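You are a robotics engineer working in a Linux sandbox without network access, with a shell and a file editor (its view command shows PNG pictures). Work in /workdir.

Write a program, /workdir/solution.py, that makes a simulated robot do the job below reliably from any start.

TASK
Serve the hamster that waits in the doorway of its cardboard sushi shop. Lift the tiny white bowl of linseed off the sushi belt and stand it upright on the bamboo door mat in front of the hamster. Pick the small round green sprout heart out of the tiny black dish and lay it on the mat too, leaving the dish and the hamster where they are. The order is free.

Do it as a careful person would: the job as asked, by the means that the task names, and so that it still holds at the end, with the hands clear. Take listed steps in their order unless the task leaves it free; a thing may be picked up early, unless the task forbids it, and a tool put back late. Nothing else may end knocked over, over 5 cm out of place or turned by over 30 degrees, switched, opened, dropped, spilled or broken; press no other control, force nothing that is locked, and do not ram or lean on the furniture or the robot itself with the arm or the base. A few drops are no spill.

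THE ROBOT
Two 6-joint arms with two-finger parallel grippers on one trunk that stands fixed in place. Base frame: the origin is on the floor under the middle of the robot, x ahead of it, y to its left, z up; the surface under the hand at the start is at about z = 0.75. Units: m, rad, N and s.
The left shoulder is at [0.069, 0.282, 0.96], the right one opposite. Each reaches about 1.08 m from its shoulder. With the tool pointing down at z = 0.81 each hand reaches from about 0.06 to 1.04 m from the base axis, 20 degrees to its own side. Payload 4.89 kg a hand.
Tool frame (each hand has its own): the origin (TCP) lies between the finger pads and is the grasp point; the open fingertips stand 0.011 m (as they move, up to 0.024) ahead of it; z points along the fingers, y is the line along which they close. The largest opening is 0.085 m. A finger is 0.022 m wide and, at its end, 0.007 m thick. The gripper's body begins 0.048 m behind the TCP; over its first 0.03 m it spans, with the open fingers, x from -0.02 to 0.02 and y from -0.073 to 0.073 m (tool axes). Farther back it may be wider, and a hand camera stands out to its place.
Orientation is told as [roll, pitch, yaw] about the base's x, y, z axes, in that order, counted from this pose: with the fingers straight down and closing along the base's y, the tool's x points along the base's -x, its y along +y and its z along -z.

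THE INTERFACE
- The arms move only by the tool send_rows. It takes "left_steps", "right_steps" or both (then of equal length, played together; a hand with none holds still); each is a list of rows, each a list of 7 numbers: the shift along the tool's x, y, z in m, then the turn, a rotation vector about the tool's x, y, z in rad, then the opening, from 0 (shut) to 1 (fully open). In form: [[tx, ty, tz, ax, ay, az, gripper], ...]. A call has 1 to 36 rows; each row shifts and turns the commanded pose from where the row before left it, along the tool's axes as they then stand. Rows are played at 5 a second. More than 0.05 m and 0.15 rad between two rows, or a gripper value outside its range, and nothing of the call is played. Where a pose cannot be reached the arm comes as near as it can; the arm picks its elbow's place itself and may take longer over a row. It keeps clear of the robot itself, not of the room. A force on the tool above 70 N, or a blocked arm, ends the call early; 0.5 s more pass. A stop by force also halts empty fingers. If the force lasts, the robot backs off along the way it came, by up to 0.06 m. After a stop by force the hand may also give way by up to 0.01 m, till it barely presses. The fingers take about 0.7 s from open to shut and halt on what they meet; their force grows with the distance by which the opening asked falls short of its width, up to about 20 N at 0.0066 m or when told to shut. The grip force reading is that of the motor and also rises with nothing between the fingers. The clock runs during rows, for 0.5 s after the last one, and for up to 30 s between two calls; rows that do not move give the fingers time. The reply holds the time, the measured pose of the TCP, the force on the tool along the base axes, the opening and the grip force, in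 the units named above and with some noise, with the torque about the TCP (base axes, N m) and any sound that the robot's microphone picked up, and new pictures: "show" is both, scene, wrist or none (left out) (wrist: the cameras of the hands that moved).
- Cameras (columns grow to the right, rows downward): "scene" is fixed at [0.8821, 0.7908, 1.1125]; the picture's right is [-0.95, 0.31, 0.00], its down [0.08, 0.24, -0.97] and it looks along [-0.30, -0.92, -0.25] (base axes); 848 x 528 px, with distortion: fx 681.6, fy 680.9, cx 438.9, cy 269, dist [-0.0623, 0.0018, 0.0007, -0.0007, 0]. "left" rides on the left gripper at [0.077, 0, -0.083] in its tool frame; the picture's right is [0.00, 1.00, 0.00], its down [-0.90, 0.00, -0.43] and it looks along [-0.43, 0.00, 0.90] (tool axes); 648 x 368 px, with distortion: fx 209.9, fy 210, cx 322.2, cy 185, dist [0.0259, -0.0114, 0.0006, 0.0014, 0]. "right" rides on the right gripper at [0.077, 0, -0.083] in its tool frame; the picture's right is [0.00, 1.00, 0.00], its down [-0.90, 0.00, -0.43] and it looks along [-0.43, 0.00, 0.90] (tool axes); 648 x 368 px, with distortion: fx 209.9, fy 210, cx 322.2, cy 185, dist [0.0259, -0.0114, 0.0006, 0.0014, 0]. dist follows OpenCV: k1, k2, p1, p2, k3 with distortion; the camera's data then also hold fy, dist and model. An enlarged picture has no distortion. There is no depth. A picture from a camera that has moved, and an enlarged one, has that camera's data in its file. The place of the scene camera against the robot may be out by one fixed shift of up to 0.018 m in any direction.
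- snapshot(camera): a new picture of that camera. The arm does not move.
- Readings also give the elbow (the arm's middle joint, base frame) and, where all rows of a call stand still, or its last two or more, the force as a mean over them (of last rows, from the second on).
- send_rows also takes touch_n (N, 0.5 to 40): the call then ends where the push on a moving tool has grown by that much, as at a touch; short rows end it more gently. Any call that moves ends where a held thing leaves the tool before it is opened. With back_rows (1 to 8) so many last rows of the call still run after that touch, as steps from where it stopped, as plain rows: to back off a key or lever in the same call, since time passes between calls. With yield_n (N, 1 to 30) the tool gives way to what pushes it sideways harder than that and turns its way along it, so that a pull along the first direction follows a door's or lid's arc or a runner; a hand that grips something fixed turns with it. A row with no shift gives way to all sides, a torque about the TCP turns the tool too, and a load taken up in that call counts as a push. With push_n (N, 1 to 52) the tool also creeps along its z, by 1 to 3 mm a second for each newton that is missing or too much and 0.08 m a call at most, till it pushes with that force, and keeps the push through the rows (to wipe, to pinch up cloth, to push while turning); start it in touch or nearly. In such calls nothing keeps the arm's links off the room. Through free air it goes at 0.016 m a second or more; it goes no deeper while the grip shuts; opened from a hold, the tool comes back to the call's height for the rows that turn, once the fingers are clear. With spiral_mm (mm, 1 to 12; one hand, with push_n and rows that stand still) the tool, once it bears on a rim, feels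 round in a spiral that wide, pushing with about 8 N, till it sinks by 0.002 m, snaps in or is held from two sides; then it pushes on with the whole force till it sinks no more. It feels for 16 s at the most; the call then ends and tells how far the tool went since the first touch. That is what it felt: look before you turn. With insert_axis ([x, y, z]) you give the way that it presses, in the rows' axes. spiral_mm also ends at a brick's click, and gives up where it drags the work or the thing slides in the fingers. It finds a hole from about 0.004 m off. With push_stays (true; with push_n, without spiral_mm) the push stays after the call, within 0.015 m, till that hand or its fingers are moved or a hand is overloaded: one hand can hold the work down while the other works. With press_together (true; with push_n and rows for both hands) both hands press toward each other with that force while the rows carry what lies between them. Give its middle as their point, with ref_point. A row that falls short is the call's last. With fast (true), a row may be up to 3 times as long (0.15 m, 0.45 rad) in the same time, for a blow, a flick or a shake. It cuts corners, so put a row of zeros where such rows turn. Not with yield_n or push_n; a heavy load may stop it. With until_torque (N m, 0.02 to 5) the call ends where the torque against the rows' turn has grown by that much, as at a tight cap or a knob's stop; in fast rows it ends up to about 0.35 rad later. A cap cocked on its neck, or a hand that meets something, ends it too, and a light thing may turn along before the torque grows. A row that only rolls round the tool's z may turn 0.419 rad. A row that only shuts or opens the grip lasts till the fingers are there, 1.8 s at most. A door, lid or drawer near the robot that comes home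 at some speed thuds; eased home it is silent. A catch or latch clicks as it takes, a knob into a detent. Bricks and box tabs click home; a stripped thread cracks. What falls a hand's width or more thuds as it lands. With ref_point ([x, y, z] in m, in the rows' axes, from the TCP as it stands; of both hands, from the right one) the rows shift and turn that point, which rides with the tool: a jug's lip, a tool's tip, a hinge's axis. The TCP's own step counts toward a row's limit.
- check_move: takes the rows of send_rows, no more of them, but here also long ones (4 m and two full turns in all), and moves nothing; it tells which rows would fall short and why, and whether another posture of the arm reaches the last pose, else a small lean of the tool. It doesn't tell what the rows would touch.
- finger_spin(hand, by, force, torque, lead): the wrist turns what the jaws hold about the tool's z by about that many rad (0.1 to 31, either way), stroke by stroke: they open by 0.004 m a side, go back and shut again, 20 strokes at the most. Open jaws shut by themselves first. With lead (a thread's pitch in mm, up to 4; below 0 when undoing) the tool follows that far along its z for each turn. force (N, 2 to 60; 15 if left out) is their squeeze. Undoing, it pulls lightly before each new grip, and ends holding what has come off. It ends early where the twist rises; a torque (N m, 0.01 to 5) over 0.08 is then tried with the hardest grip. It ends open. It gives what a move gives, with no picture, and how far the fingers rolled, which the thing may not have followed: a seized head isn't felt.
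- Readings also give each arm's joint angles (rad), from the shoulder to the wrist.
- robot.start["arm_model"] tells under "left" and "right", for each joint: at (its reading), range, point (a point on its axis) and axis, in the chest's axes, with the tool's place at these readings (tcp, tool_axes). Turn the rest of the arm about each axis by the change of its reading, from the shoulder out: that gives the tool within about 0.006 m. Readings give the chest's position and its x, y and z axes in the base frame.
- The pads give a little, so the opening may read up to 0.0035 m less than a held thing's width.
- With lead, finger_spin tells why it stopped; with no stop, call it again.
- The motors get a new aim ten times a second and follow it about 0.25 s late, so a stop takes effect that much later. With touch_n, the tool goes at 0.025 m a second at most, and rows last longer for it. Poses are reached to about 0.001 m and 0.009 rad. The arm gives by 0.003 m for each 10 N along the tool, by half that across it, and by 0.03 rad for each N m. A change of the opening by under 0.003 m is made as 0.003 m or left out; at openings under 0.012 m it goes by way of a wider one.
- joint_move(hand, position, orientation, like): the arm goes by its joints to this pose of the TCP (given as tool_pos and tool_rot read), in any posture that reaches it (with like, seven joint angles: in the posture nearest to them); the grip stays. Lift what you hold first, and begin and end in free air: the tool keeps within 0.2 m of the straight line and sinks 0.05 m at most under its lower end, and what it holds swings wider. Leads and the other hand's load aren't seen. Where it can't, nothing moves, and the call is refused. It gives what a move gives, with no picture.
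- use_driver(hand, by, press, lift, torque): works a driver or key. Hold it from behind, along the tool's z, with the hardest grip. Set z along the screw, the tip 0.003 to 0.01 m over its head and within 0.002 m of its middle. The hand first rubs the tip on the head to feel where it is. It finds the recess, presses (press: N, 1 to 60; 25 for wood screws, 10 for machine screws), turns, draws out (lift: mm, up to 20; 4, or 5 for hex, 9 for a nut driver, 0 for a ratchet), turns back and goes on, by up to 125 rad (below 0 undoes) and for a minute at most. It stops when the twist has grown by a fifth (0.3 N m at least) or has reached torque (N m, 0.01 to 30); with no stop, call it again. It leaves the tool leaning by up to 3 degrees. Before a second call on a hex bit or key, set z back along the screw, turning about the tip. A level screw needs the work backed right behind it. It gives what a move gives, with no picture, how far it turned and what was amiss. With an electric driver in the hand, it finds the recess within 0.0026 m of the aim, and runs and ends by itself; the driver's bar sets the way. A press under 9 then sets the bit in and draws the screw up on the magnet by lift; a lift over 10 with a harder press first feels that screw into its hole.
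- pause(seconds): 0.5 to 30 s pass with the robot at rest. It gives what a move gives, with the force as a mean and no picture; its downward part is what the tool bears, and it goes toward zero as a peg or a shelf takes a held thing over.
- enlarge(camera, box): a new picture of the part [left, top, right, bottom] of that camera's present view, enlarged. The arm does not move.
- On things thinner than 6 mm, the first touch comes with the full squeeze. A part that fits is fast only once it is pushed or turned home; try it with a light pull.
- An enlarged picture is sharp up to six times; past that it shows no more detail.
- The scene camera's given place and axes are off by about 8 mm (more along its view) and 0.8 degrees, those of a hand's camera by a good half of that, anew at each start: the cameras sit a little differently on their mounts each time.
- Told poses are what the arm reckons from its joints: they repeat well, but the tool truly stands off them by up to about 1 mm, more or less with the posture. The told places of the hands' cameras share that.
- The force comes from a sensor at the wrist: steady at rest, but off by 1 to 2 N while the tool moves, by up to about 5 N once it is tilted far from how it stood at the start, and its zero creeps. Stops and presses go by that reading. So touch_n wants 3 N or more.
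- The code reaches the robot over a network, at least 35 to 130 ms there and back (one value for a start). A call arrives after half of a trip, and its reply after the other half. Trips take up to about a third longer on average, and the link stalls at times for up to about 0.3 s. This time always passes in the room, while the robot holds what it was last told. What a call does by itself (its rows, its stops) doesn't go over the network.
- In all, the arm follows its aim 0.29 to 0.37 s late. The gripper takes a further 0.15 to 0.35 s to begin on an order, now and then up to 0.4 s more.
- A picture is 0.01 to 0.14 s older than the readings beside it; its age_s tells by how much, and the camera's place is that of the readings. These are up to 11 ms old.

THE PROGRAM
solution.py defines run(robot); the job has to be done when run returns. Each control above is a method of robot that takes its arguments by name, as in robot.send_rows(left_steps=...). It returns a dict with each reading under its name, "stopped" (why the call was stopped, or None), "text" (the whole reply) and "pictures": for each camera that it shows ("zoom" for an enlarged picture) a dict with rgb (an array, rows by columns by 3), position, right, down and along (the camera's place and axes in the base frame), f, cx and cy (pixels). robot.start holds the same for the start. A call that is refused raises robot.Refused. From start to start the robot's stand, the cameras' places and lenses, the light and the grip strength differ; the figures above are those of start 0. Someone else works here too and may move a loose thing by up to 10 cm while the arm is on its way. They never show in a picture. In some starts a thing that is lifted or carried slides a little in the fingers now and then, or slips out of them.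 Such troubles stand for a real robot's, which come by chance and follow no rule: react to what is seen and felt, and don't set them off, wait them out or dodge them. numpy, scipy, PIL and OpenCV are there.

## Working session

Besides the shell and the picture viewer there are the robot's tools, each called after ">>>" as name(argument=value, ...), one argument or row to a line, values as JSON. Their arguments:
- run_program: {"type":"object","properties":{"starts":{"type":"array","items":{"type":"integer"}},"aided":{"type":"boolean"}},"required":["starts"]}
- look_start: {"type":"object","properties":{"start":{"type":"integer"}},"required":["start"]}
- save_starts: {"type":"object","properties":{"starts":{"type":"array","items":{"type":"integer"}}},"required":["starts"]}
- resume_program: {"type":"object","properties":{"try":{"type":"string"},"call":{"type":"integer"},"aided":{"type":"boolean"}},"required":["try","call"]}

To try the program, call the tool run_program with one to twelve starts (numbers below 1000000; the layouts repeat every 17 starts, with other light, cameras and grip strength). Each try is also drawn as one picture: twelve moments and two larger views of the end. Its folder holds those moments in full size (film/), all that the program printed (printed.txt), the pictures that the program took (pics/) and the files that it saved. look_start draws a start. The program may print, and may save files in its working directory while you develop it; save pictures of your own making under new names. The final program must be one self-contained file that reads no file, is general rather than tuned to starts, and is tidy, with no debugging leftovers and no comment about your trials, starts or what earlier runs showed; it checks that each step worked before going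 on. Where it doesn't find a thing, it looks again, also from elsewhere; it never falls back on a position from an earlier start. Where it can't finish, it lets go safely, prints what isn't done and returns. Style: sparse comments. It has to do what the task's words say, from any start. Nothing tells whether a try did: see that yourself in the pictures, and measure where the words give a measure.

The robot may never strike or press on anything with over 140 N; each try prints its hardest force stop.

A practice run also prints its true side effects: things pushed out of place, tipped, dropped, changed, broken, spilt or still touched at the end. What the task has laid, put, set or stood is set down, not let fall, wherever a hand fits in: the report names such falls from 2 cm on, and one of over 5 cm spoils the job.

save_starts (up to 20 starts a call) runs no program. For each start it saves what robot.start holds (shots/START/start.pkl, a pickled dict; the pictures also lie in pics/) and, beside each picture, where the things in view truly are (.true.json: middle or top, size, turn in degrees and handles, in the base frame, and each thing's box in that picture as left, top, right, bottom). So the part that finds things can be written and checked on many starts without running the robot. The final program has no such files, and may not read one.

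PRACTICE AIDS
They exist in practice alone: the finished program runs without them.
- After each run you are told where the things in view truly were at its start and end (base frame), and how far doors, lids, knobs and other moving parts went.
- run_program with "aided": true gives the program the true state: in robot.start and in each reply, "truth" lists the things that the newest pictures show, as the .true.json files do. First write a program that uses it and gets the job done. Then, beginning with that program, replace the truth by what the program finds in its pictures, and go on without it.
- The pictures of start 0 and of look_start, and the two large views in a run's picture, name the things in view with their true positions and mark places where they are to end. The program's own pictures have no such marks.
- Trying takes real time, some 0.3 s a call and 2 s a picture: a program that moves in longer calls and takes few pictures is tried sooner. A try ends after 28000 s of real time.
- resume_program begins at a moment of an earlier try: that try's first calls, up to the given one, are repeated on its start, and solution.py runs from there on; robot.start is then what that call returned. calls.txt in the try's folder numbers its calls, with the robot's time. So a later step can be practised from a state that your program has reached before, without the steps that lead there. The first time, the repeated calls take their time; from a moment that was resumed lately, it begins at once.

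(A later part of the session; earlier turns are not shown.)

```bash
cd /workdir && wc main.py && sed -n 1,330p main.py
```

```text
  883  4899 42123 main.py
"""Serve the hamster: set the bowl of linseed and the sprout heart on the door mat.

The left hand does the job. It finds the sushi belt, calibrates its own camera on it,
and from then on measures every thing from two pictures taken side by side.
"""
import itertools

import cv2
import numpy as np
from scipy.optimize import least_squares, minimize
from scipy.spatial.transform import Rotation, Slerp

UP = np.array([0.0, 0.0, 1.0])
TABLE = 0.75

# The hand. TIP is how far the ends of the nearly shut fingers stand ahead of the TCP.
FULL_OPENING = 0.085
TIP = 0.0245
PAD = 0.011
CAMERA = np.array([0.077, 0.0, -0.083 - TIP])
CAMERA_AXES = np.array([[0.0, 1.0, 0.0], [-0.903, 0.0, -0.43], [-0.43, 0.0, 0.903]]).T
TOUCH = 4.0
HOVER = 0.032
LOAD_RADIUS = 0.014
DISH_DEPTH = 0.0012
LEANS = (-0.33, -0.42, -0.5, -0.58)
SEAT_YAWS = (0.3, 0.0, -0.25, -0.5, -0.65, -0.8)

# The shop, measured from the middle of the belt's top; x points to the facade.
BELT_STRAIGHT, BELT_INNER, BELT_OUTER, COUNTER_RADIUS = 0.085, 0.034, 0.070, 0.085
COUNTER, FLOOR, MAT_TOP = -0.005, -0.050, -0.048
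MAT_HALF = np.array([0.028, 0.052])
CARDBOARD = np.array([1.15, 1.0, 0.68])
FURNITURE = np.array([
    # x, y, half x, half y, rounding, top
    (0.0, 0.0, 2.0, 2.0, 0.0, FLOOR),
    (0.0, 0.0, 0.0, BELT_STRAIGHT, COUNTER_RADIUS, COUNTER),
    (0.0, 0.0, 0.0, BELT_STRAIGHT, BELT_OUTER, 0.0),
    (0.001, -0.002, 0.002, 0.086, 0.005, 0.080),     # sign
    (-0.008, 0.0, 0.0, 0.055, 0.013, 0.034),         # ornaments
    (0.112, -0.053, 0.0, 0.0, 0.018, -0.015),        # stool
    (-0.108, 0.020, 0.012, 0.048, 0.012, -0.020),    # crate, saucer, spare stool
    (-0.139, 0.300, 0.051, 0.078, 0.0, -0.030),      # tray
    (0.0, -0.449, 0.21, 0.2, 0.0, 0.126),            # side walls
    (0.0, 0.590, 0.21, 0.2, 0.0, 0.126),
    (-0.180, -0.225, 0.0, 0.0, 0.03, 0.135),         # lanterns
    (-0.180, 0.380, 0.0, 0.0, 0.03, 0.135),
    (0.411, 0.0, 0.2, 0.6, 0.0, 0.130),              # facade and its two poles
    (0.214, -0.080, 0.0, 0.0, 0.012, 0.130),
    (0.214, 0.168, 0.0, 0.0, 0.012, 0.130),
])
BELT_SPOTS = ((0.02, 0.0), (0.05, -0.1), (0.05, 0.1), (-0.03, -0.08), (-0.03, 0.08))
FLOOR_SPOTS = ((0.17, -0.15), (0.15, -0.05), (0.15, 0.12), (0.03, -0.175), (0.08, 0.25), (-0.12, -0.1), (-0.1, 0.15))


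class Trouble(Exception):
    """A step that cannot be carried out."""


def unit(v):
    return v / np.linalg.norm(v, axis=-1, keepdims=True)


def ramp(value, low, high):
    return np.clip((value - low) / (high - low), 0.0, 1.0)


def blur(image, sigma):
    return cv2.GaussianBlur(image, (0, 0), sigma)


def attitude(roll, pitch, yaw):
    return Rotation.from_euler("xyz", [roll, pitch, yaw]).as_matrix() @ np.diag([-1.0, 1.0, -1.0])


def circle(count):
    angles = np.arange(count) * 2 * np.pi / count
    return np.c_[np.cos(angles), np.sin(angles)]


def offsets(half, step):
    """Plane coordinates of a raster that is centred on zero."""
    counts = np.round(np.broadcast_to(half, 2) / step)
    return np.stack(np.meshgrid(*(np.arange(-n, n + 1) * step for n in counts), indexing="ij"), -1)


class Frame:
    """A level frame: a place and a turn about the vertical."""

    def __init__(self, origin, yaw=0.0):
        self.origin, self.yaw = np.array(origin, float), yaw
        self.axes = Rotation.from_rotvec(yaw * UP).as_matrix()

    def at(self, x, y, z=0.0):
        return self.origin + self.axes @ [x, y, z]

    def local(self, points):
        return (points - self.origin) @ self.axes

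    def raster(self, half, step):
        return self.origin + offsets(half, step) @ self.axes[:, :2].T


# ---------------------------------------------------------------- seeing

class View:
    """An enlarged picture; mount is the camera's small turn and shift from where it is told to be."""

    def __init__(self, picture, mount=(0.0,) * 6, balance=1.0):
        self.picture = picture
        self.rgb = (picture["rgb"] * np.asarray(balance, float)).astype(np.float32)
        self.f, self.middle = picture["f"], np.array([picture["cx"], picture["cy"]])
        told = Rotation.from_matrix(np.array([picture[k] for k in ("right", "down", "along")]).T)
        self.axes = (told * Rotation.from_rotvec(mount[:3])).as_matrix()
        self.position = np.array(picture["position"]) + told.as_matrix() @ mount[3:]

    def sample(self, points):
        """Colours seen at a 2-d array of points; black outside the picture."""
        seen = (points - self.position) @ self.axes
        pixels = self.middle + self.f * seen[..., :2] / np.maximum(seen[..., 2:], 1e-3)
        return cv2.remap(self.rgb, pixels.astype(np.float32), None, cv2.INTER_LINEAR)


def light(rgb):
    return np.log(rgb.mean(-1) + 10)


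def tints(rgb):
    red, green, blue = np.moveaxis(np.log(rgb + 4), -1, 0)
    return np.array([green - red, blue - green])


def paleness(rgb):
    return ramp(tints(rgb)[1], -0.30, -0.20) * ramp(rgb[..., 1], 35, 60)


def sprout_green(rgb):
    """Light thrown back by the cardboard warms all colours alike; 0.3 * blue takes that out."""
    green, blue = tints(rgb)
    return (ramp(green - 0.3 * blue, 0.09, 0.17) * ramp(green, -0.2, -0.12) * ramp(green, 0.55, 0.4)
            * ramp(blue, -0.12, -0.25) * ramp(rgb[..., 1], 15, 35))


def best_match(feature, template, frames, half, step):
    """Correlate a template with the feature map (0 to 1) of each frame; gives the best score and its frame."""
    best = -1.0, None
    edge = np.array(template.shape) // 2
    even = np.full(template.shape, 1 / template.size, np.float32)
    template = ((template - template.mean()) / template.std() * even).astype(np.float32)
    for frame in frames:
        points = frame.raster(half, step)
        image = feature(points).astype(np.float32)
        product, mean, square = (cv2.matchTemplate(a, b, cv2.TM_CCORR)
                                 for a, b in ((image, template), (image, even), (image ** 2, even)))
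        scores = product / np.sqrt(square - mean ** 2 + 0.1 ** 2)
        peak = np.unravel_index(scores.argmax(), scores.shape)
        if scores[peak] > best[0]:
            best = float(scores[peak]), Frame(points[tuple(peak + edge)], frame.yaw)
    return best


def belt_radius(xy):
    return np.hypot(xy[..., 0], np.maximum(np.abs(xy[..., 1]) - BELT_STRAIGHT, 0))


def find_belt(views, frames, half, step):
    """The oval of white slats, or None."""
    def whiteness(points):
        maps = []
        for view in views:
            rgb = view.sample(points)
            lit, blue = rgb[..., 1] > 50, tints(rgb).sum(0)
            usual = np.percentile(blue[lit], 35) if lit.any() else 0.0
            maps.append(ramp(blue - usual, 0.15, 0.4) * lit)
        return np.mean(maps, 0)

    radius = belt_radius(offsets((0.095, 0.18), step))
    template = ramp(radius, BELT_INNER - step, BELT_INNER + step) * ramp(radius, BELT_OUTER + step, BELT_OUTER - step)
    score, frame = best_match(whiteness, template, frames, half, step)
    return frame if score > 0.5 else None


def calibrate(views, belt):
    """The mount at which the rays to matched features meet, and the belt's height; or None."""
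    sift = cv2.SIFT_create(1500, contrastThreshold=0.02)
    features = []
    for view in views:
        keys, descriptors = sift.detectAndCompute(cv2.cvtColor(view.picture["rgb"], cv2.COLOR_RGB2GRAY), None)
        if len(keys) < 20:
            return None
        # SIFT reports its points a quarter of a pixel too far right and down.
        pixels = np.array([key.pt for key in keys]) - 0.25
        features.append((unit(np.c_[(pixels - view.middle) / view.f, np.ones(len(keys))]), descriptors))
    matches = [(i, j, features[i][0][best.queryIdx], features[j][0][best.trainIdx])
               for i, j in itertools.combinations(range(len(views)), 2)
               for best, second in cv2.BFMatcher().knnMatch(features[i][1], features[j][1], k=2)
               if best.distance < 0.75 * second.distance]
    if len(matches) < 150:
        return None
    first, second, rays_first, rays_second = map(np.array, zip(*matches))
    axes, places = np.array([v.axes for v in views]), np.array([v.position for v in views])

    def meet(mount):
        turned, shifted = axes @ Rotation.from_rotvec(mount[:3]).as_matrix(), places + axes @ mount[3:]
        u = np.einsum("nij,nj->ni", turned[first], rays_first)
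        v = np.einsum("nij,nj->ni", turned[second], rays_second)
        normal, base = np.cross(u, v), shifted[second] - shifted[first]
        sine = np.linalg.norm(normal, axis=1) + 1e-9
        along = np.sum(np.cross(base, v) * normal, 1) / sine ** 2
        return np.sum(base * normal, 1) / sine, belt.local(shifted[first] + along[:, None] * u), sine

    mount = np.zeros(6)
    for gate in (0.015, 0.003, 0.001):
        gap, points, sine = meet(mount)
        good = (np.abs(gap) < gate) & (np.abs(points[:, 2]) < 0.13) & (sine > 0.1)
        mount = least_squares(lambda m: np.r_[meet(m)[0][good] * 5 / gate, m[:3] / 0.02, m[3:] / 0.01],
                              mount, loss="soft_l1", x_scale=0.01).x
    gap, points, sine = meet(mount)
    heights = points[(np.abs(gap) < 0.0006) & (sine > 0.2) & (np.abs(belt_radius(points) - 0.052) < 0.02), 2]
    if len(heights) < 60:
        return None
    commonest = heights[(np.abs(heights - heights[:, None]) < 0.001).sum(1).argmax()]
    return mount, belt.origin[2] + np.median(heights[np.abs(heights - commonest) < 0.002])


def colour_balance(views, belt):
    """Channel gains that give the counter's cardboard its plain colour."""
    points = belt.raster((0.09, 0.18), 0.002)
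    rim = np.abs(belt_radius(belt.local(points)) - 0.078) < 0.004
    colours = np.concatenate([view.sample(points)[rim] for view in views])
    colours = colours[(colours.min(1) > 20) & (colours.max(1) < 250)]
    return CARDBOARD / np.median(colours / colours[:, 1:2], 0)


def find_mat(views, around):
    """The rectangle of fine slats on the floor, or None."""
    step = 0.0005

    def slats(points):
        maps = []
        for view in views:
            lines = cv2.GaussianBlur(light(view.sample(points)), (0, 0), sigmaX=3, sigmaY=0.6)
            ripple = lines - cv2.GaussianBlur(lines, (1, 0), sigmaX=0, sigmaY=2)
            maps.append(blur(ramp(np.abs(ripple), 0, 0.025), 2.5))
        return np.mean(maps, 0)

    template = blur((np.abs(offsets(MAT_HALF + 0.014, step)) < MAT_HALF).all(-1).astype(np.float32), 2.5)
    frames = [Frame(around.origin, around.yaw + turn) for turn in np.linspace(-0.45, 0.45, 7)]
    score, mat = best_match(slats, template, frames, (0.11, 0.15), step)
    frames = [Frame(mat.origin, mat.yaw + turn) for turn in np.linspace(-0.1, 0.1, 9)]
    score, mat = best_match(slats, template, frames, MAT_HALF + 0.025, step)
    return mat if score > 0.55 else None


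def find_hamster(views, mat, bowl):
    """The middle of the grey head at the far side of the mat, or None."""
    points = Frame(mat.at(0.03, 0.0, 0.028), mat.yaw).raster((0.07, 0.09), 0.001)
    fur = np.mean([paleness(view.sample(points)) for view in views], 0)
    if bowl is not None:
        fur[np.linalg.norm((points - bowl)[..., :2], axis=-1) < 0.022] = 0
    fur = blur(np.minimum(3 * blur(fur, 2), 1), 12)
    return points[np.unravel_index(fur.argmax(), fur.shape)] if fur.max() > 0.4 else None


class Thing:
    """Something to serve. Its centre is None until it has been seen."""

    STEP = 0.0005

    def __init__(self):
        self.centre, self.in_dish, self.served = None, False, False
        self.tries, self.misses, self.failed_turns = 0, 0, []
        self.offset = self.taken_at = None

    def candidates(self, views, middle, half):
        """Likely centres at the height of middle."""
        points = Frame(middle + self.mark * UP).raster(half, self.STEP)
        response = np.min([cv2.dilate(self.response(view.sample(points)), np.ones((5, 5))) for view in views], 0)
        response = blur(response, 2)
        for _ in range(3):
            peak = np.unravel_index(response.argmax(), response.shape)
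            if response[peak] < self.likely:
                return
            yield points[peak] - self.mark * UP
            response[np.linalg.norm(points - points[peak], axis=-1) < 0.01] = 0

    def fit(self, views, guess, freedom=3):
        """Move guess till the shape sits in all views (freedom 2 keeps its height); gives centre and quality."""
        def moved(shift):
            return guess + np.eye(3)[:, :freedom] @ shift

        def mismatch(shift):
            return -sum(self.likeness(view, moved(shift)) for view in views)

        sight = unit(guess - np.mean([view.position for view in views], 0))
        starts = [(np.array([x, y, 0.0]) + z * sight)[:freedom] * 0.001 for x in range(-3, 4) for y in range(-3, 4)
                  for z in ((-6, -3, 0, 3, 6) if freedom == 3 else (0,))]
        simplex = min(starts, key=mismatch) + 0.0007 * np.vstack([np.zeros(freedom), np.eye(freedom)])
        shift = minimize(mismatch, simplex[0], method="Nelder-Mead",
                         options=dict(initial_simplex=simplex, xatol=3e-5, fatol=1e-3)).x
        return moved(shift), min(self.likeness(view, moved(shift)) for view in views)

    def stays(self, view):
        """Whether this picture shows it where it was measured; if so, the two measures are averaged."""
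        centre, quality = self.fit([view], self.centre, freedom=2)
        if quality < 0.9 * self.sure or np.linalg.norm(centre - self.centre) > 0.005:
            return False
        self.centre = (self.centre + centre) / 2
        return True


class Bowl(Thing):
    """Known by its rim: a bright ring round a pale, shaded hollow."""

    name = "the bowl of linseed"
    radius, hollow, rest, mark = 0.0127, 0.0108, 0.007, 0.007
    likely, sure = 0.3, 0.55
    opening, squeeze, held, depth = 0.038, 0.018, (0.021, 0.029), 0.001
    upright, seat = True, (-0.013, 0.014)

    def response(self, rgb):
        xy = offsets(0.013, self.STEP)
        radius = np.linalg.norm(xy, axis=-1) + 1e-9
        ring = np.exp(-((radius - self.hollow) / 0.0005) ** 2)
        slope = np.stack(np.gradient(blur(light(rgb), 0.8)), -1)
        slope /= np.linalg.norm(slope, axis=-1, keepdims=True) + 0.02
        rising = sum(cv2.filter2D(slope[..., k], -1, xy[..., k] / radius * ring / ring.sum()) for k in (0, 1))
        return rising * ramp(blur(paleness(rgb), 12), 0.3, 0.6)

    def likeness(self, view, centre):
```

```bash
cd /workdir && sed -n 330,620p main.py
```

```text
    def likeness(self, view, centre):
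        radii = np.add.outer([self.hollow, self.radius], [-0.0006, 0.0006]).reshape(4, 1, 1)
        values = light(view.sample(centre + self.mark * UP + radii * np.c_[circle(64), np.zeros(64)]))
        inner, outer = values[1] - values[0], np.abs(values[2] - values[3])
        return float(np.mean(0.75 * inner / (np.abs(inner) + 0.08) + 0.25 * outer / (outer + 0.08)))


class Sprout(Thing):
    """Known as a pale green ball; the leaves under it spoil a plain centroid, so its round edge is fitted."""

    name = "the sprout heart"
    radius, rest, mark = 0.0062, 0.006, 0.0
    likely, sure = 0.45, 0.62
    opening, squeeze, held, depth = 0.023, 0.006, (0.0085, 0.017), 0.003
    upright, seat = False, (-0.017, -0.030)

    def response(self, rgb):
        radius = np.linalg.norm(offsets(0.0125, self.STEP), axis=-1)
        ball, round_about = radius < self.radius, np.abs(radius - 0.0115) < 0.001
        return cv2.filter2D(sprout_green(rgb), -1, ball / ball.sum() - round_about / round_about.sum())

    def likeness(self, view, centre):
        sight = unit(centre - view.position)
        across = unit(np.cross(sight, view.axes[:, 1]))
        radii = (self.radius + np.array([-0.003, -0.0015, -0.0005, 0.0005])).reshape(4, 1, 1)
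        rgb = view.sample(centre + radii * (circle(64) @ [across, np.cross(sight, across)]))
        green, values = sprout_green(rgb), light(rgb)
        edge = np.abs(values[2] - values[3]) + 0.5 * np.maximum(green[2] - green[3], 0)
        return float(np.mean(green[:2].max(0) * edge / (edge + 0.12)))


def dish_round(views, centre):
    """Whether a black dish shows round this point."""
    ring = centre - 0.0025 * UP + np.array([0.0095, 0.011])[:, None, None] * np.c_[circle(48), np.zeros(48)]
    return np.mean([view.sample(ring).max(-1) < 0.3 * np.median(view.rgb[..., 0]) for view in views]) > 0.5


# ---------------------------------------------------------------- keeping clear

def hand_outline(opening):
    """Points on the hand and its camera, in tool axes from the fingertips."""
    def slab(back, xs, ys):
        spans = (np.linspace(a, b, int(np.ceil(abs(b - a) / 0.012)) + 1) for a, b in (xs, ys))
        return list(itertools.product(*spans, [-back]))

    face, knuckle = opening / 2, 0.067 + 0.075 * opening
    points = slab(0.11, (0.062, 0.1), (-0.014, 0.014)) + slab(0.11, (-0.057, -0.035), (-0.019, 0.019))
    points += slab(0.063, (-0.018, 0.018), (-face - 0.016, face + 0.016))
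    for back, half_x, inner, outer in ((0.0, PAD, face, face + 0.007), (0.006, PAD, face, face + 0.0145),
                                       (0.02, PAD, face, face + 0.0145), (0.033, PAD, face, face + 0.0145),
                                       (0.045, 0.013, face, face + 0.033),
                                       (0.067, 0.007, face + 0.025, (face + 0.033 + knuckle) / 2),
                                       (0.09, 0.007, 0.05, knuckle), (0.105, 0.007, knuckle, knuckle)):
        for side in (-1, 1):
            points += slab(back, (-half_x, half_x), (side * inner, side * outer))
    for back, radius in ((0.12, 0.042), (0.16, 0.042), (0.2, 0.05)):
        points += [(x, y, -back) for x, y in radius * circle(16)]
    return np.array(points)


class Shop:
    """What stands in the way, as flat-topped blocks round the belt."""

    def __init__(self, frame, loose=()):
        self.frame, self.loose = frame, dict(loose)

    def without(self, name):
        return Shop(self.frame, (item for item in self.loose.items() if item[0] != name))

    def put(self, name, centre, top, radius, half=(0.0, 0.0)):
        self.loose[name] = (*self.frame.local(centre)[:2], *half, radius, top - self.frame.origin[2])

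    def height(self, points, margin=0.0, blocks=None):
        """The highest top within margin of each point."""
        local = self.frame.local(points)
        tops = np.full(local.shape[:-1], FLOOR)
        for x, y, half_x, half_y, rounding, top in [*FURNITURE, *self.loose.values()] if blocks is None else blocks:
            gap = np.hypot(np.maximum(np.abs(local[..., 0] - x) - half_x, 0),
                           np.maximum(np.abs(local[..., 1] - y) - half_y, 0))
            tops = np.where(gap <= rounding + margin, np.maximum(tops, top), tops)
        return tops + self.frame.origin[2]

    def lowest(self, tips, turns, opening, margin):
        """How low the fingertips can go at these places before some part of the hand meets something."""
        reach = hand_outline(opening) @ np.swapaxes(turns, -1, -2)
        return np.max(self.height(np.asarray(tips)[..., None, :] + reach, margin) - reach[..., 2], -1)

    def sees(self, tip, turn, point):
        """Whether nothing stands between the hand's camera and the point."""
        line = np.linspace(point, tip + turn @ CAMERA, 60)
        line = line[np.linalg.norm(line - point, axis=1) > 0.02]
        return bool(np.all(line[:, 2] > self.height(line, 0.002)))

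    def room(self, tips, turns, opening):
        """Roughly the free room beside the hand at these poses; 0 where it does not fit."""
        return np.max([margin * (self.lowest(tips, turns, opening, margin) < tips[..., 2] + 0.001)
                       for margin in (0.012, 0.008, 0.005, 0.003, 0.001)], 0)


# ---------------------------------------------------------------- moving

def turn_between(start, end, shares):
    swing = Rotation.from_matrix(start.T @ end).as_rotvec()
    return start @ Rotation.from_rotvec(np.outer(shares, swing)).as_matrix()


class Hand:
    """One hand, steered by the point between its fingertips."""

    def __init__(self, robot, side):
        self.robot, self.side = robot, side
        self.note(robot.start)
        self.opening = min(self.width, FULL_OPENING)

    @property
    def span(self):
        return max(self.opening, self.width)

    def note(self, reply):
        self.turn = attitude(*reply[self.side + "_tool_rot"])
        self.tip = np.array(reply[self.side + "_tool_pos"]) + TIP * self.turn[:, 2]
        self.width, self.stopped = reply[self.side + "_grip_width"], bool(reply.get("stopped"))

    def rows(self, tips, turns):
        turns = np.array([self.turn, *turns])
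        places = np.array([self.tip, *tips]) - TIP * turns[:, :, 2]
        shifts = np.einsum("nji,nj->ni", turns[:-1], np.diff(places, axis=0))
        swings = Rotation.from_matrix(np.swapaxes(turns[:-1], 1, 2) @ turns[1:]).as_rotvec()
        return np.c_[shifts, swings, np.full(len(shifts), self.opening / FULL_OPENING)].tolist()

    def reaches(self, tips, turns):
        picks = np.unique(np.linspace(0, len(tips) - 1, 12).round().astype(int))
        rows = self.rows(np.array(tips)[picks], np.array(turns)[picks])
        return "every row is in reach" in self.robot.check_move(**{self.side + "_steps": rows})["text"]

    def follow(self, tips, turns, **options):
        """Run through the poses; tells whether the hand got to the last one."""
        rows = self.rows(tips, turns)
        for first in range(0, len(rows), 36):
            self.note(self.robot.send_rows(**{self.side + "_steps": rows[first:first + 36]}, show="none", **options))
            if self.stopped:
                return False
        return np.linalg.norm(self.tip - tips[-1]) < 0.006

    def move(self, tip, turn=None, step=0.035, **options):
        turn = self.turn if turn is None else turn
        angle = Rotation.from_matrix(self.turn.T @ turn).magnitude()
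        count = int(np.ceil(max(np.linalg.norm(tip - self.tip) / step, angle / 0.12, 1)))
        shares = np.arange(1, count + 1) / count
        return self.follow(self.tip + np.outer(shares, tip - self.tip), turn_between(self.turn, turn, shares), **options)

    def grip(self, opening):
        self.opening = opening
        self.move(self.tip)

    def settle(self):
        self.note(self.robot.pause(seconds=0.5))

    def picture(self, target, zoom):
        """An enlarged picture with target as near its middle as can be."""
        self.settle()
        whole = self.robot.start["pictures"][self.side]
        size = np.array(whole["rgb"].shape[1::-1])
        seen = (self.turn.T @ (target - self.tip) - CAMERA) @ CAMERA_AXES
        pixel = np.array([whole["cx"], whole["cy"]]) + whole["f"] * seen[:2] / seen[2]
        corner = np.clip(pixel - size / zoom / 2, 0, size - size / zoom)
        box = np.r_[corner, corner + size / zoom].astype(int).tolist()
        return self.robot.enlarge(camera=self.side, box=box)["pictures"]["zoom"]


def route(shop, hand, tip, turn, via, margin, end_rooms, carrying):
    """Poses by way of via, high enough to clear everything, and what they cost. A load is kept low."""
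    corners = np.array([hand.tip, *via, tip])
    along = np.r_[0, np.cumsum(np.linalg.norm(np.diff(corners[:, :2], axis=0), axis=1) + 1e-6)]
    angle = Rotation.from_matrix(hand.turn.T @ turn).magnitude()
    shares = np.linspace(0, 1, int(max(along[-1] / 0.008, angle / 0.08)) + 2)
    gone = shares * along[-1]
    tips = np.array([np.interp(gone, along, corners[:, k]) for k in range(3)]).T
    turns = turn_between(hand.turn, turn, shares)
    margins = np.minimum(margin, np.minimum(end_rooms[0] + 0.1 * gone, end_rooms[1] + 0.1 * gone[::-1]))
    needed = shop.lowest(tips, turns, hand.span, margins[:, None]) + 0.018
    if carrying:
        needed = np.maximum(needed, shop.height(tips, LOAD_RADIUS + margins) + 0.022)
    else:
        needed = np.maximum(needed, np.interp(shares, (0, 1), (hand.tip[2], tip[2])))
    tips[:, 2] = np.max(needed - 0.7 * np.maximum(np.abs(gone - gone[:, None]) - 0.012, 0), 1)
    tips, turns = np.array([hand.tip, *tips, tip]), np.array([hand.turn, *turns, turn])
    lengths = np.linalg.norm(np.diff(tips, axis=0), axis=1)
    above = tips[1:, 2] - shop.height(tips[1:])
    return np.sum(lengths * (1 + 25 * carrying * above)), tips, turns


def paced(tips, turns, steps):
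    """The same path in rows; steps gives the longest shift of a row on each of its pieces."""
    angles = Rotation.from_matrix(np.swapaxes(turns[:-1], 1, 2) @ turns[1:]).magnitude()
    effort = np.maximum(np.linalg.norm(np.diff(tips, axis=0), axis=1) / steps, angles / 0.11)
    effort = np.r_[0, np.cumsum(effort + 1e-6)]
    marks = np.linspace(0, effort[-1], int(effort[-1]) + 2)[1:]
    return (np.array([np.interp(marks, effort, tips[:, k]) for k in range(3)]).T,
            Slerp(effort, Rotation.from_matrix(turns))(marks).as_matrix())


def plan(shop, hand, tip, turn, carrying=False):
    """The poses of the cheapest clear route that is in reach, or None. Narrow margins cost extra."""
    end_rooms = shop.room(np.array([hand.tip, tip]), np.array([hand.turn, turn]), hand.span)
    ring, middle = np.c_[circle(8), np.zeros(8)] @ shop.frame.axes.T, (hand.tip + tip) / 2
    vias = [[]] + [[via] for via in (*(middle + 0.07 * ring), *(middle + 0.16 * ring), *(hand.tip + 0.16 * ring))]
    routes = []
    for margin, dearer in ((0.012, 1.0), (0.005, 1.3), (0.001, 2.0)):
        for via in vias:
            cost, tips, turns = route(shop, hand, tip, turn, via, margin, end_rooms, carrying)
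            routes.append((dearer * cost, tips, turns))
            if cost < 1.3 * np.linalg.norm(tip - hand.tip) + 0.03:
                break
    for _, tips, turns in sorted(routes, key=lambda r: r[0])[:10]:
        if hand.reaches(tips, turns):
            steps = np.where(tips[1:, 2] < shop.frame.origin[2] + 0.13, 0.018, 0.035)
            if carrying:
                steps = np.clip(0.1 * np.linalg.norm(tips[1:] - tip, axis=1), 0.004, 0.011)
            return paced(tips, turns, steps)
    return None


def travel(shop, hand, tip, turn, carrying=False):
    """Tells whether the hand got there."""
    poses = plan(shop, hand, tip, turn, carrying)
    return poses is not None and hand.follow(*poses)


# ---------------------------------------------------------------- the job

class Job:
    def __init__(self, robot):
        self.robot, self.hand = robot, Hand(robot, "left")
        self.bowl, self.sprout = self.things = Bowl(), Sprout()
        self.mount, self.balance = np.zeros(6), 1.0
        self.shop = self.mat = self.hamster = self.holding = None

    def serve(self):
        self.park_right_hand()
        self.find_shop()
        self.check_mat()
        while True:
            thing = next((t for t in self.things if not t.served and t.tries < 6), None)
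            if thing is None:
                return
            thing.tries += 1
            if not self.search(thing):
                thing.tries += 2
            elif not thing.served and self.pick(thing):
                self.place(thing)
                self.check_mat()

    def park_right_hand(self):
        right = Hand(self.robot, "right")
        if not right.move(np.array([0.45, -0.3, TABLE + 0.31])):
            raise Trouble("the right hand could not be moved out of the way")

    # ---- looking

    def view(self, target, zoom):
        return View(self.hand.picture(target, zoom), self.mount, self.balance)

    def find_shop(self):
        """Find the belt from high up, then calibrate the camera on it."""
        for x, y in ((0.70, 0.20), (0.76, 0.0), (0.76, 0.42), (0.56, 0.1), (0.56, 0.4)):
            self.hand.move(np.array([x, y, TABLE + 0.3]), attitude(0, 0, 0))
            middle = np.array([x + 0.03, y, TABLE + 0.055])
            frames = [Frame(middle + rise * UP, yaw) for rise in (-0.015, 0, 0.015) for yaw in np.linspace(-0.6, 0.6, 13)]
            belt = find_belt([self.view(middle, 1.4)], frames, (0.27, 0.38), 0.003)
            if belt is not None and self.survey_belt(belt):
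                return
        raise Trouble("the sushi belt was not found")

    def survey_belt(self, belt):
        pictures = []
        for x, y, roll, pitch, yaw in ((0.0, 0.0, 0, 0.15, 0), (0.0, 0.0, 0, -0.25, 0.6), (0.0, 0.05, 0.3, 0.15, 0.9),
                                       (0.0, 0.05, -0.3, 0.15, 0), (0.0, 0.0, 0, -0.25, -0.6),
                                       (0.03, -0.03, 0, 0.15, -0.9), (0.05, -0.08, 0, 0.05, -0.3)):
            for lean in (0.0, 0.15, 0.3):
                target, turn = belt.at(x, y), attitude(roll, pitch - lean, belt.yaw + yaw)
                tip = target - 0.155 * turn[:, 2]
                if self.hand.reaches([tip], [turn]) and self.hand.move(tip, turn):
                    pictures.append(self.hand.picture(target, 2))
                    break
        found = calibrate([View(p) for p in pictures], belt) if len(pictures) >= 5 else None
        if found is None:
            return False
        mount, height = found
        views = [View(p, mount) for p in pictures]
        frames = [Frame([*belt.origin[:2], height], belt.yaw + turn) for turn in np.linspace(-0.12, 0.12, 25)]
```

```bash
cd /workdir && sed -n 620,883p main.py; cat dev.py; cat build.sh; cat summ.py
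```

```text
        frames = [Frame([*belt.origin[:2], height], belt.yaw + turn) for turn in np.linspace(-0.12, 0.12, 25)]
        belt = find_belt(views, frames, (0.13, 0.215), 0.001)
        if belt is None:
            return False
        self.mount, self.balance, self.shop = mount, colour_balance(views, belt), Shop(belt)
        return True

    def stereo(self, target, zoom, backs=(0.15,), turns=None):
        """Two views of target from side by side, with the fingertips one of backs short of it; or None."""
        if turns is None:
            turns = [attitude(0, pitch, self.shop.frame.yaw) for pitch in (0.05, -0.1, -0.25, -0.4, -0.55)]
        options = [(turn, [target - back * turn[:, 2] + shift * turn[:, 1] for shift in shifts])
                   for turn in turns for back in backs for shifts in ((-0.04, 0.04), (0.0, 0.08), (-0.08, 0.0))]
        options.sort(key=lambda option: not all(self.shop.sees(tip, option[0], target) for tip in option[1]))
        for turn, tips in options:
            tips.sort(key=lambda tip: np.linalg.norm(tip - self.hand.tip))
            if any(self.shop.lowest(tip, turn, self.hand.span, 0.012) > tip[2] - 0.018 for tip in tips):
                continue
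            if not self.hand.reaches(tips, [turn, turn]):
                continue
            views = []
            while len(views) < 2 and travel(self.shop, self.hand, tips[len(views)], turn):
                views.append(self.view(target, zoom))
            if len(views) == 2:
                return views
            if self.hand.stopped:
                return None
        return None

    def sight(self, thing, views, middle, half):
        """Look for the thing resting within half of middle, and note where it is."""
        belt, found = self.shop.frame, []
        for level in (-0.002, FLOOR + 0.001):
            for guess in thing.candidates(views, np.r_[middle[:2], belt.origin[2] + level + thing.rest], half):
                centre, quality = thing.fit(views, guess, freedom=len(views) + 1)
                in_dish = thing is self.sprout and dish_round(views, centre)
                resting = self.ground(centre) + thing.rest + 0.002 * in_dish
                if quality > thing.sure and abs(centre[2] - resting) < 0.007:
                    found.append((quality + in_dish, np.r_[centre[:2], resting], in_dish))
        if not found:
            return False
        _, thing.centre, thing.in_dish = max(found, key=lambda f: f[0])
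        self.shop.put(thing.name, thing.centre, thing.centre[2] + thing.rest, thing.radius)
        if thing.in_dish:
            self.shop.put("dish", thing.centre, thing.centre[2] - 0.0035, 0.014)
        thing.served = self.on_mat(thing.centre)
        return True

    def has_moved(self, thing, zoom):
        """Whether one picture from here shows that the thing has left its place; if so, look for it nearby."""
        if not self.shop.sees(self.hand.tip, self.hand.turn, thing.centre):
            return False
        view = self.view(thing.centre, zoom)
        if thing.stays(view):
            return False
        self.sight(thing, [view], thing.centre, 0.08)
        return True

    def ground(self, point):
        """The height of the floor, mat, counter or belt at this point."""
        if self.mat is not None and (np.abs(self.mat.local(point)[:2]) < MAT_HALF).all():
            return self.mat.origin[2]
        radius = belt_radius(self.shop.frame.local(point))
        if radius < BELT_INNER - 0.004:
            return self.shop.frame.origin[2] + COUNTER
        return float(self.shop.height(point, 0.002, FURNITURE))

    def on_mat(self, point):
        """Whether the point lies over the part of the mat that is in front of the hamster."""
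        x, y, z = self.mat.local(point)
        return bool(-0.022 < x < -0.004 and abs(y) < 0.041 and z < 0.012)

    def search(self, thing):
        """Look where it was last seen, then all over the shop."""
        belt = self.shop.frame
        spots = [belt.at(x, y) for x, y in BELT_SPOTS] + [belt.at(x, y, FLOOR) for x, y in FLOOR_SPOTS]
        if thing.centre is not None:
            spots = [thing.centre] + sorted(spots, key=lambda spot: np.linalg.norm(spot - thing.centre))
        self.shop.loose.pop(thing.name, None)
        for spot in spots:
            views = self.stereo(spot, 2, (0.15, 0.19))
            if views and self.sight(thing, views, spot, (0.14, 0.21)):
                return True
        return False

    def check_mat(self):
        """Find the mat and the hamster, and see what is on the mat."""
        belt = self.shop.frame
        spots = [belt.at(x, y, MAT_TOP) for x, y in FLOOR_SPOTS]
        for spot in ([] if self.mat is None else [self.mat.origin]) + spots:
            views = self.stereo(spot, 3, (0.17, 0.2))
            mat = views and find_mat(views, Frame(spot, belt.yaw))
            if mat:
                break
        else:
            raise Trouble("the door mat was not found")
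        if self.mat is None or np.linalg.norm(mat.origin - self.mat.origin) > 0.005 or abs(mat.yaw - self.mat.yaw) > 0.1:
            self.mat = mat
        for thing in self.things:
            if thing.served:
                thing.served = False
                self.sight(thing, views, mat.origin, (0.08, 0.12))
        hamster = find_hamster(views, self.mat, self.bowl.centre)
        if hamster is not None:
            self.hamster = hamster
            self.shop.put("hamster", hamster + 0.026 * belt.axes[:, 0], belt.origin[2] + FLOOR + 0.046, 0.024, (0.02, 0.0))

    # ---- handling

    def fitting(self, poses, thing):
        """Of (cost, tip, turn), those that have room round the thing and are in reach, best first, as (tip, turn)."""
        if not poses:
            return
        costs, tips, turns = map(np.array, zip(*poses))
        room = self.shop.without(thing.name).room(tips, turns, thing.opening)
        order = np.argsort(costs + 60 * np.maximum(0.008 - room, 0))
        for k in order[room[order] > 0][:40]:
            if self.hand.reaches([tips[k] + HOVER * UP, tips[k]], turns[[k, k]]):
                yield tips[k], turns[k]

    def seat_pose(self, thing, pitches, offset):
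        """A pose that has the thing, held at offset from the fingertips, on the mat near the hamster's nose."""
        nose = 0.0 if self.hamster is None else self.mat.local(self.hamster)[1]
        wish = np.clip(nose, -0.011, 0.011) + thing.seat[1]
        shop, poses = self.shop.without(thing.name), []
        for y, pitch, yaw in itertools.product(wish + 0.004 * np.arange(-17, 18), pitches, SEAT_YAWS):
            seat = self.mat.at(thing.seat[0], y, thing.rest)
            if abs(y) < 0.036 and shop.height(seat, thing.radius + 0.002) < seat[2]:
                turn = attitude(0, pitch, shop.frame.yaw + yaw)
                tip = seat - turn @ offset
                tip[2] = max(tip[2], self.mat.origin[2] + PAD * abs(turn[2, 0]))
                poses.append((abs(pitch) + 0.3 * abs(yaw + 0.25) + 20 * abs(y - wish), tip, turn))
        return next(self.fitting(poses, thing), None)

    def grasp_tip(self, thing, turn):
        """Where the fingertips take the thing: above the dish's rim, and with their lower corners off the ground."""
        depth = (DISH_DEPTH if thing.in_dish else thing.depth) + 0.0007 * min(thing.misses, 2)
        tip = thing.centre + depth * turn[:, 2]
        lean = -turn[2, 0]
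        short = max(self.ground(thing.centre) + 0.001 - (tip[2] - PAD * lean), 0.0)
        slide = min(short / lean, 0.007) if lean > 0.2 else 0.0
        return tip - slide * turn[:, 0] + (short - slide * lean) * UP

    def grasp_turn(self, thing):
        """How to hold the hand, or None. The bowl must be taken at a lean with which it can also be set down."""
        for pitches in [[lean] for lean in LEANS] if thing.upright else [(-0.05, -0.15, -0.25, *LEANS)]:
            if thing.upright and not self.seat_pose(thing, pitches, np.zeros(3)):
                continue
            poses = []
            for pitch, yaw in itertools.product(pitches, np.linspace(-1.75, 1.75, 29)):
                turn = attitude(0, pitch, self.shop.frame.yaw + yaw)
                failures = sum(np.abs(turn - failed).max() < 0.3 for failed in thing.failed_turns)
                poses.append((2 * abs(pitch) + 0.25 * abs(yaw + 0.1) + failures, self.grasp_tip(thing, turn), turn))
            for tip, turn in self.fitting(poses, thing):
                if plan(self.shop, self.hand, tip + HOVER * UP, turn):
                    return turn
        return None

    def holds(self, thing):
        return thing.held[0] < self.hand.width < thing.held[1]

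    def pick(self, thing):
        hand = self.hand
        hand.opening = thing.opening
        turn = self.grasp_turn(thing)
        if turn is None:
            return False
        views = self.stereo(thing.centre, 3.5, (0.07, 0.1, 0.13, 0.17), [turn])
        if views:
            self.sight(thing, views, thing.centre, 0.06)
            turn = self.grasp_turn(thing)
        if turn is None or not self.reach_round(thing, turn):
            return False
        hand.grip(thing.squeeze)
        hand.settle()
        thing.offset, thing.taken_at = hand.turn.T @ (thing.centre - hand.tip), (hand.tip, hand.turn)
        if self.holds(thing):
            self.holding = thing
            self.shop.loose.pop(thing.name, None)
            hand.move(hand.tip + 0.016 * UP, step=0.004)
            if self.holds(thing):
                return True
        thing.misses += 1
        self.release(thing)
        return False

    def reach_round(self, thing, turn):
        """Hover over the thing, see that it is still there, and feel down till the fingers are on both sides."""
        hand = self.hand
        over = self.grasp_tip(thing, turn) + HOVER * UP
        if travel(self.shop, hand, over, turn) and not self.has_moved(thing, 5):
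            tip = self.grasp_tip(thing, turn)
            if hand.move(tip + 0.007 * UP, turn, step=0.005, touch_n=TOUCH):
                for _ in range(3):
                    hand.settle()
                    if abs(hand.tip[2] - tip[2]) < 0.0006 or not hand.move(tip, step=0.002, touch_n=TOUCH):
                        break
            if hand.tip[2] < tip[2] + 0.003:
                return True
            hand.move(over, step=0.006)
        thing.failed_turns.append(turn)
        return False

    def place(self, thing):
        hand = self.hand
        other = self.sprout if thing is self.bowl else self.bowl
        pitches = [np.arcsin(hand.turn[2, 0])] if thing.upright else LEANS
        for attempt in range(4):
            pose = self.holds(thing) and self.seat_pose(thing, pitches, thing.offset)
            if not pose:
                break
            tip, turn = pose
            if not travel(self.shop, hand, tip + 0.022 * UP, turn, carrying=True) or not self.holds(thing):
                continue
            if attempt < 2 and other.served and self.has_moved(other, 3):
                continue
            self.lower(tip)
            if hand.tip[2] < tip[2] + 0.009:
                thing.centre, thing.served = hand.tip + turn @ thing.offset, True
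                self.release(thing)
                return True
        self.let_go()
        return False

    def lower(self, tip):
        """Go down to tip and a little farther, till what is held touches."""
        if self.hand.move(tip + 0.006 * UP, step=0.004, touch_n=TOUCH):
            self.hand.move(tip - 0.0015 * UP, step=0.0012, touch_n=TOUCH)

    def release(self, thing):
        """Open the fingers and draw them up, clear of the thing."""
        self.holding = None
        self.hand.grip(thing.opening)
        self.hand.move(self.hand.tip + 0.025 * UP, step=0.006)
        self.shop.put(thing.name, thing.centre, thing.centre[2] + thing.rest, thing.radius)

    def let_go(self):
        """Set down whatever is still held where it was taken, or failing that, under the hand."""
        thing, hand = self.holding, self.hand
        if thing is None:
            return
        if self.holds(thing):
            travel(self.shop, hand, thing.taken_at[0] + 0.022 * UP, thing.taken_at[1], carrying=True)
        below = hand.tip + hand.turn @ thing.offset
        thing.centre = np.r_[below[:2], self.ground(below) + thing.rest]
        if self.holds(thing):
            self.lower(thing.centre - hand.turn @ thing.offset)
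        self.release(thing)

    def withdraw(self):
        self.let_go()
        if self.shop is not None and self.hand.tip[2] < self.shop.frame.origin[2] + 0.08:
            travel(self.shop, self.hand, self.shop.frame.at(0.0, 0.0, 0.2), attitude(0, -0.1, self.shop.frame.yaw))


def run(robot):
    job = Job(robot)
    for step in (job.serve, job.withdraw):
        try:
            step()
        except (Trouble, robot.Refused) as trouble:
            print(f"Stopped: {trouble}")
    for thing in job.things:
        print(f"Done: {thing.name} is on the mat." if thing.served else f"Not done: {thing.name} is not on the mat.")


# ---------------------------------------------------------------- dev hook
import pickle as _pk, time as _tm, traceback as _tb
_LOG = open('log.txt', 'w'); _K = {}; _PICS = []; _T = [0.0]
np.set_printoptions(precision=1, suppress=True, linewidth=200)
def _log(*a):
    _LOG.write(f'{_T[0]:6.1f} ' + ' '.join(map(str, a)) + '\n'); _LOG.flush()
_NAMES = ('mini bowl', 'sprout heart', 'black mini dish', 'bamboo door mat', 'hamster figure')
def _note(rep):
    if 'time_s' in rep: _T[0] = rep['time_s']
    for t in rep.get('truth', []):
        if t['name'] in _NAMES and 'centre' in t:
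            c = np.array(t['centre'])
            if t['name'] in _K and np.linalg.norm(_K[t['name']] - c) > 0.0025 and not (_J and _J[0].holding is not None and _TN[type(_J[0].holding).__name__] == t['name']):
                _log('   TRUTH', t['name'], c * 1e3, 'moved', (c - _K[t['name']]) * 1e3, 'tilt', t.get('tilt'))
            _K[t['name']] = c; _K[t['name'] + '_t'] = t
_TN = {'Bowl': 'mini bowl', 'Sprout': 'sprout heart'}; _J = []
class _Spy:
    def __init__(s, r): s.r = r; s.start = r.start; s.Refused = r.Refused; _note(r.start)
    def __getattr__(s, n):
        def call(**k):
            rep = getattr(s.r, n)(**k); _note(rep)
            if n == 'enlarge': _PICS.append((_T[0], rep['pictures']['zoom'], dict(_K)))
            if n == 'check_move' and 'every row is in reach' not in rep['text']: _log('   short')
            if n == 'send_rows':
                snd = [v for kk, v in rep.items() if ('sound' in kk or 'hear' in kk) and v]
                h = _J[0].holding if _J else None
                if rep['stopped'] or snd or 'touch_n' in k or h is not None:
                    _log('   rows', len(k.get('left_steps', [])), 'touch' if 'touch_n' in k else '', np.array(rep['left_tool_pos']) * 1e3, 'F', rep['left_wrist_force'], 'w', rep['left_grip_width'], rep['left_gripper_force'], (rep['stopped'] or '')[:110], snd or '')
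            return rep
        return call
def _wrap(owner, name, show):
    f = getattr(owner, name) if not isinstance(owner, dict) else owner[name]
    def g(*a, **k):
        t = _tm.process_time(); r = f(*a, **k); x = show(r, *a, **k)
        if x is not None: _log(name, x, f'cpu{_tm.process_time() - t:.1f}')
        return r
    if isinstance(owner, dict): owner[name] = g
    else: setattr(owner, name, g)
def _err(th):
    n = _TN[type(th).__name__]
    return f'{th.centre * 1e3} err {(th.centre - _K[n]) * 1e3 if n in _K else ""}' if th.centre is not None else ''
def _pose(r): return None if r is None else (r[0] * 1e3, np.round(Rotation.from_matrix(r[1] @ np.diag([-1, 1, -1])).as_euler('xyz'), 2).tolist())
_G = globals()
_wrap(_G, 'best_match', lambda r, *a: f'{r[0]:.2f} {r[1].origin * 1e3} {r[1].yaw:.3f}')
_wrap(_G, 'calibrate', lambda r, v, b: f'{len(v)} {None if r is None else (r[0] * 1e3, round(r[1] * 1e3, 1))}')
_wrap(_G, 'find_hamster', lambda r, *a: f'{None if r is None else r * 1e3}')
_wrap(_G, 'travel', lambda r, s, h, t, R, carrying=False: f'{r} {_pose((t, R))}' if (not r or carrying) else None)
def _fit(r, th, v, g, freedom=3):
    n = _TN[type(th).__name__]
    return f'   {n} {freedom} q{r[1]:.2f} {r[0] * 1e3} err {(r[0] - _K[n]) * 1e3 if n in _K else ""}' if r[1] > 0.7 * th.sure or freedom == 2 else None
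_wrap(Thing, 'fit', _fit)
_wrap(Job, 'sight', lambda r, j, th, *a: f'{th.name} {r} {_err(th)} served {th.served} dish {"dish" in j.shop.loose}')
_wrap(Job, 'grasp_turn', lambda r, j, th: f'{None if r is None else _pose((j.grasp_tip(th, r), r))}')
_wrap(Job, 'reach_round', lambda r, *a: None if r else 'False')
_wrap(Job, 'seat_pose', lambda r, j, th, *a: f'{_pose(r)}')
_wrap(Job, 'pick', lambda r, j, th: f'{th.name} {r} offset {None if th.offset is None else th.offset * 1e3}')
_wrap(Job, 'place', lambda r, j, th: f'{th.name} {r} {_err(th)}')
_init = Job.__init__
def _i(s, r): _init(s, r); _J.append(s)
Job.__init__ = _i
_run = run
def run(robot):
    try: _run(_Spy(robot))
    except Exception: _log(_tb.format_exc()); print('CRASH')
    j = _J[0]
    _pk.dump(dict(pics=_PICS, mount=j.mount, balance=j.balance, belt=j.shop and (j.shop.frame.origin, j.shop.frame.yaw), mat=j.mat and (j.mat.origin, j.mat.yaw)), open('pics.pkl', 'wb'))
    _log('END', [(t.served, t.tries) for t in j.things], {n: (_K[n] * 1e3, _K[n + '_t'].get('tilt')) for n in _NAMES if n in _K})
cat main.py dev.py > solution.py; [ -n "$1" ] && cat cfg.py scen.py >> solution.py; python -c "import solution"; rm -f log.txt
import sys,glob,re
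for r in sorted(glob.glob(f'runs/{sys.argv[1]}_*'),key=lambda r:int(r.split('start')[1])):
    L=open(r+'/log.txt').read().splitlines()
    ev=[]
    for l in L:
        if 'left the tool' in l: ev.append(l[:6].strip()+':slip')
        m=re.search(r'TRUTH (.*?) \[.*moved \[(.*?)\] tilt (\S+)',l)
        if m and max(abs(float(x)) for x in m[2].split())>5: ev.append(f'{l[:6].strip()}:{m[1]} moved {m[2]} t{m[3]}')
        if re.search(r'(pick|place) .* False',l): ev.append(l[:6].strip()+':'+l[7:30]+' F')
        if 'Traceback' in l: ev.append('CRASH')
    print(r[5:],L[-1][:6],re.search(r'END (\[.*?\])',L[-1])[1],ev)
```

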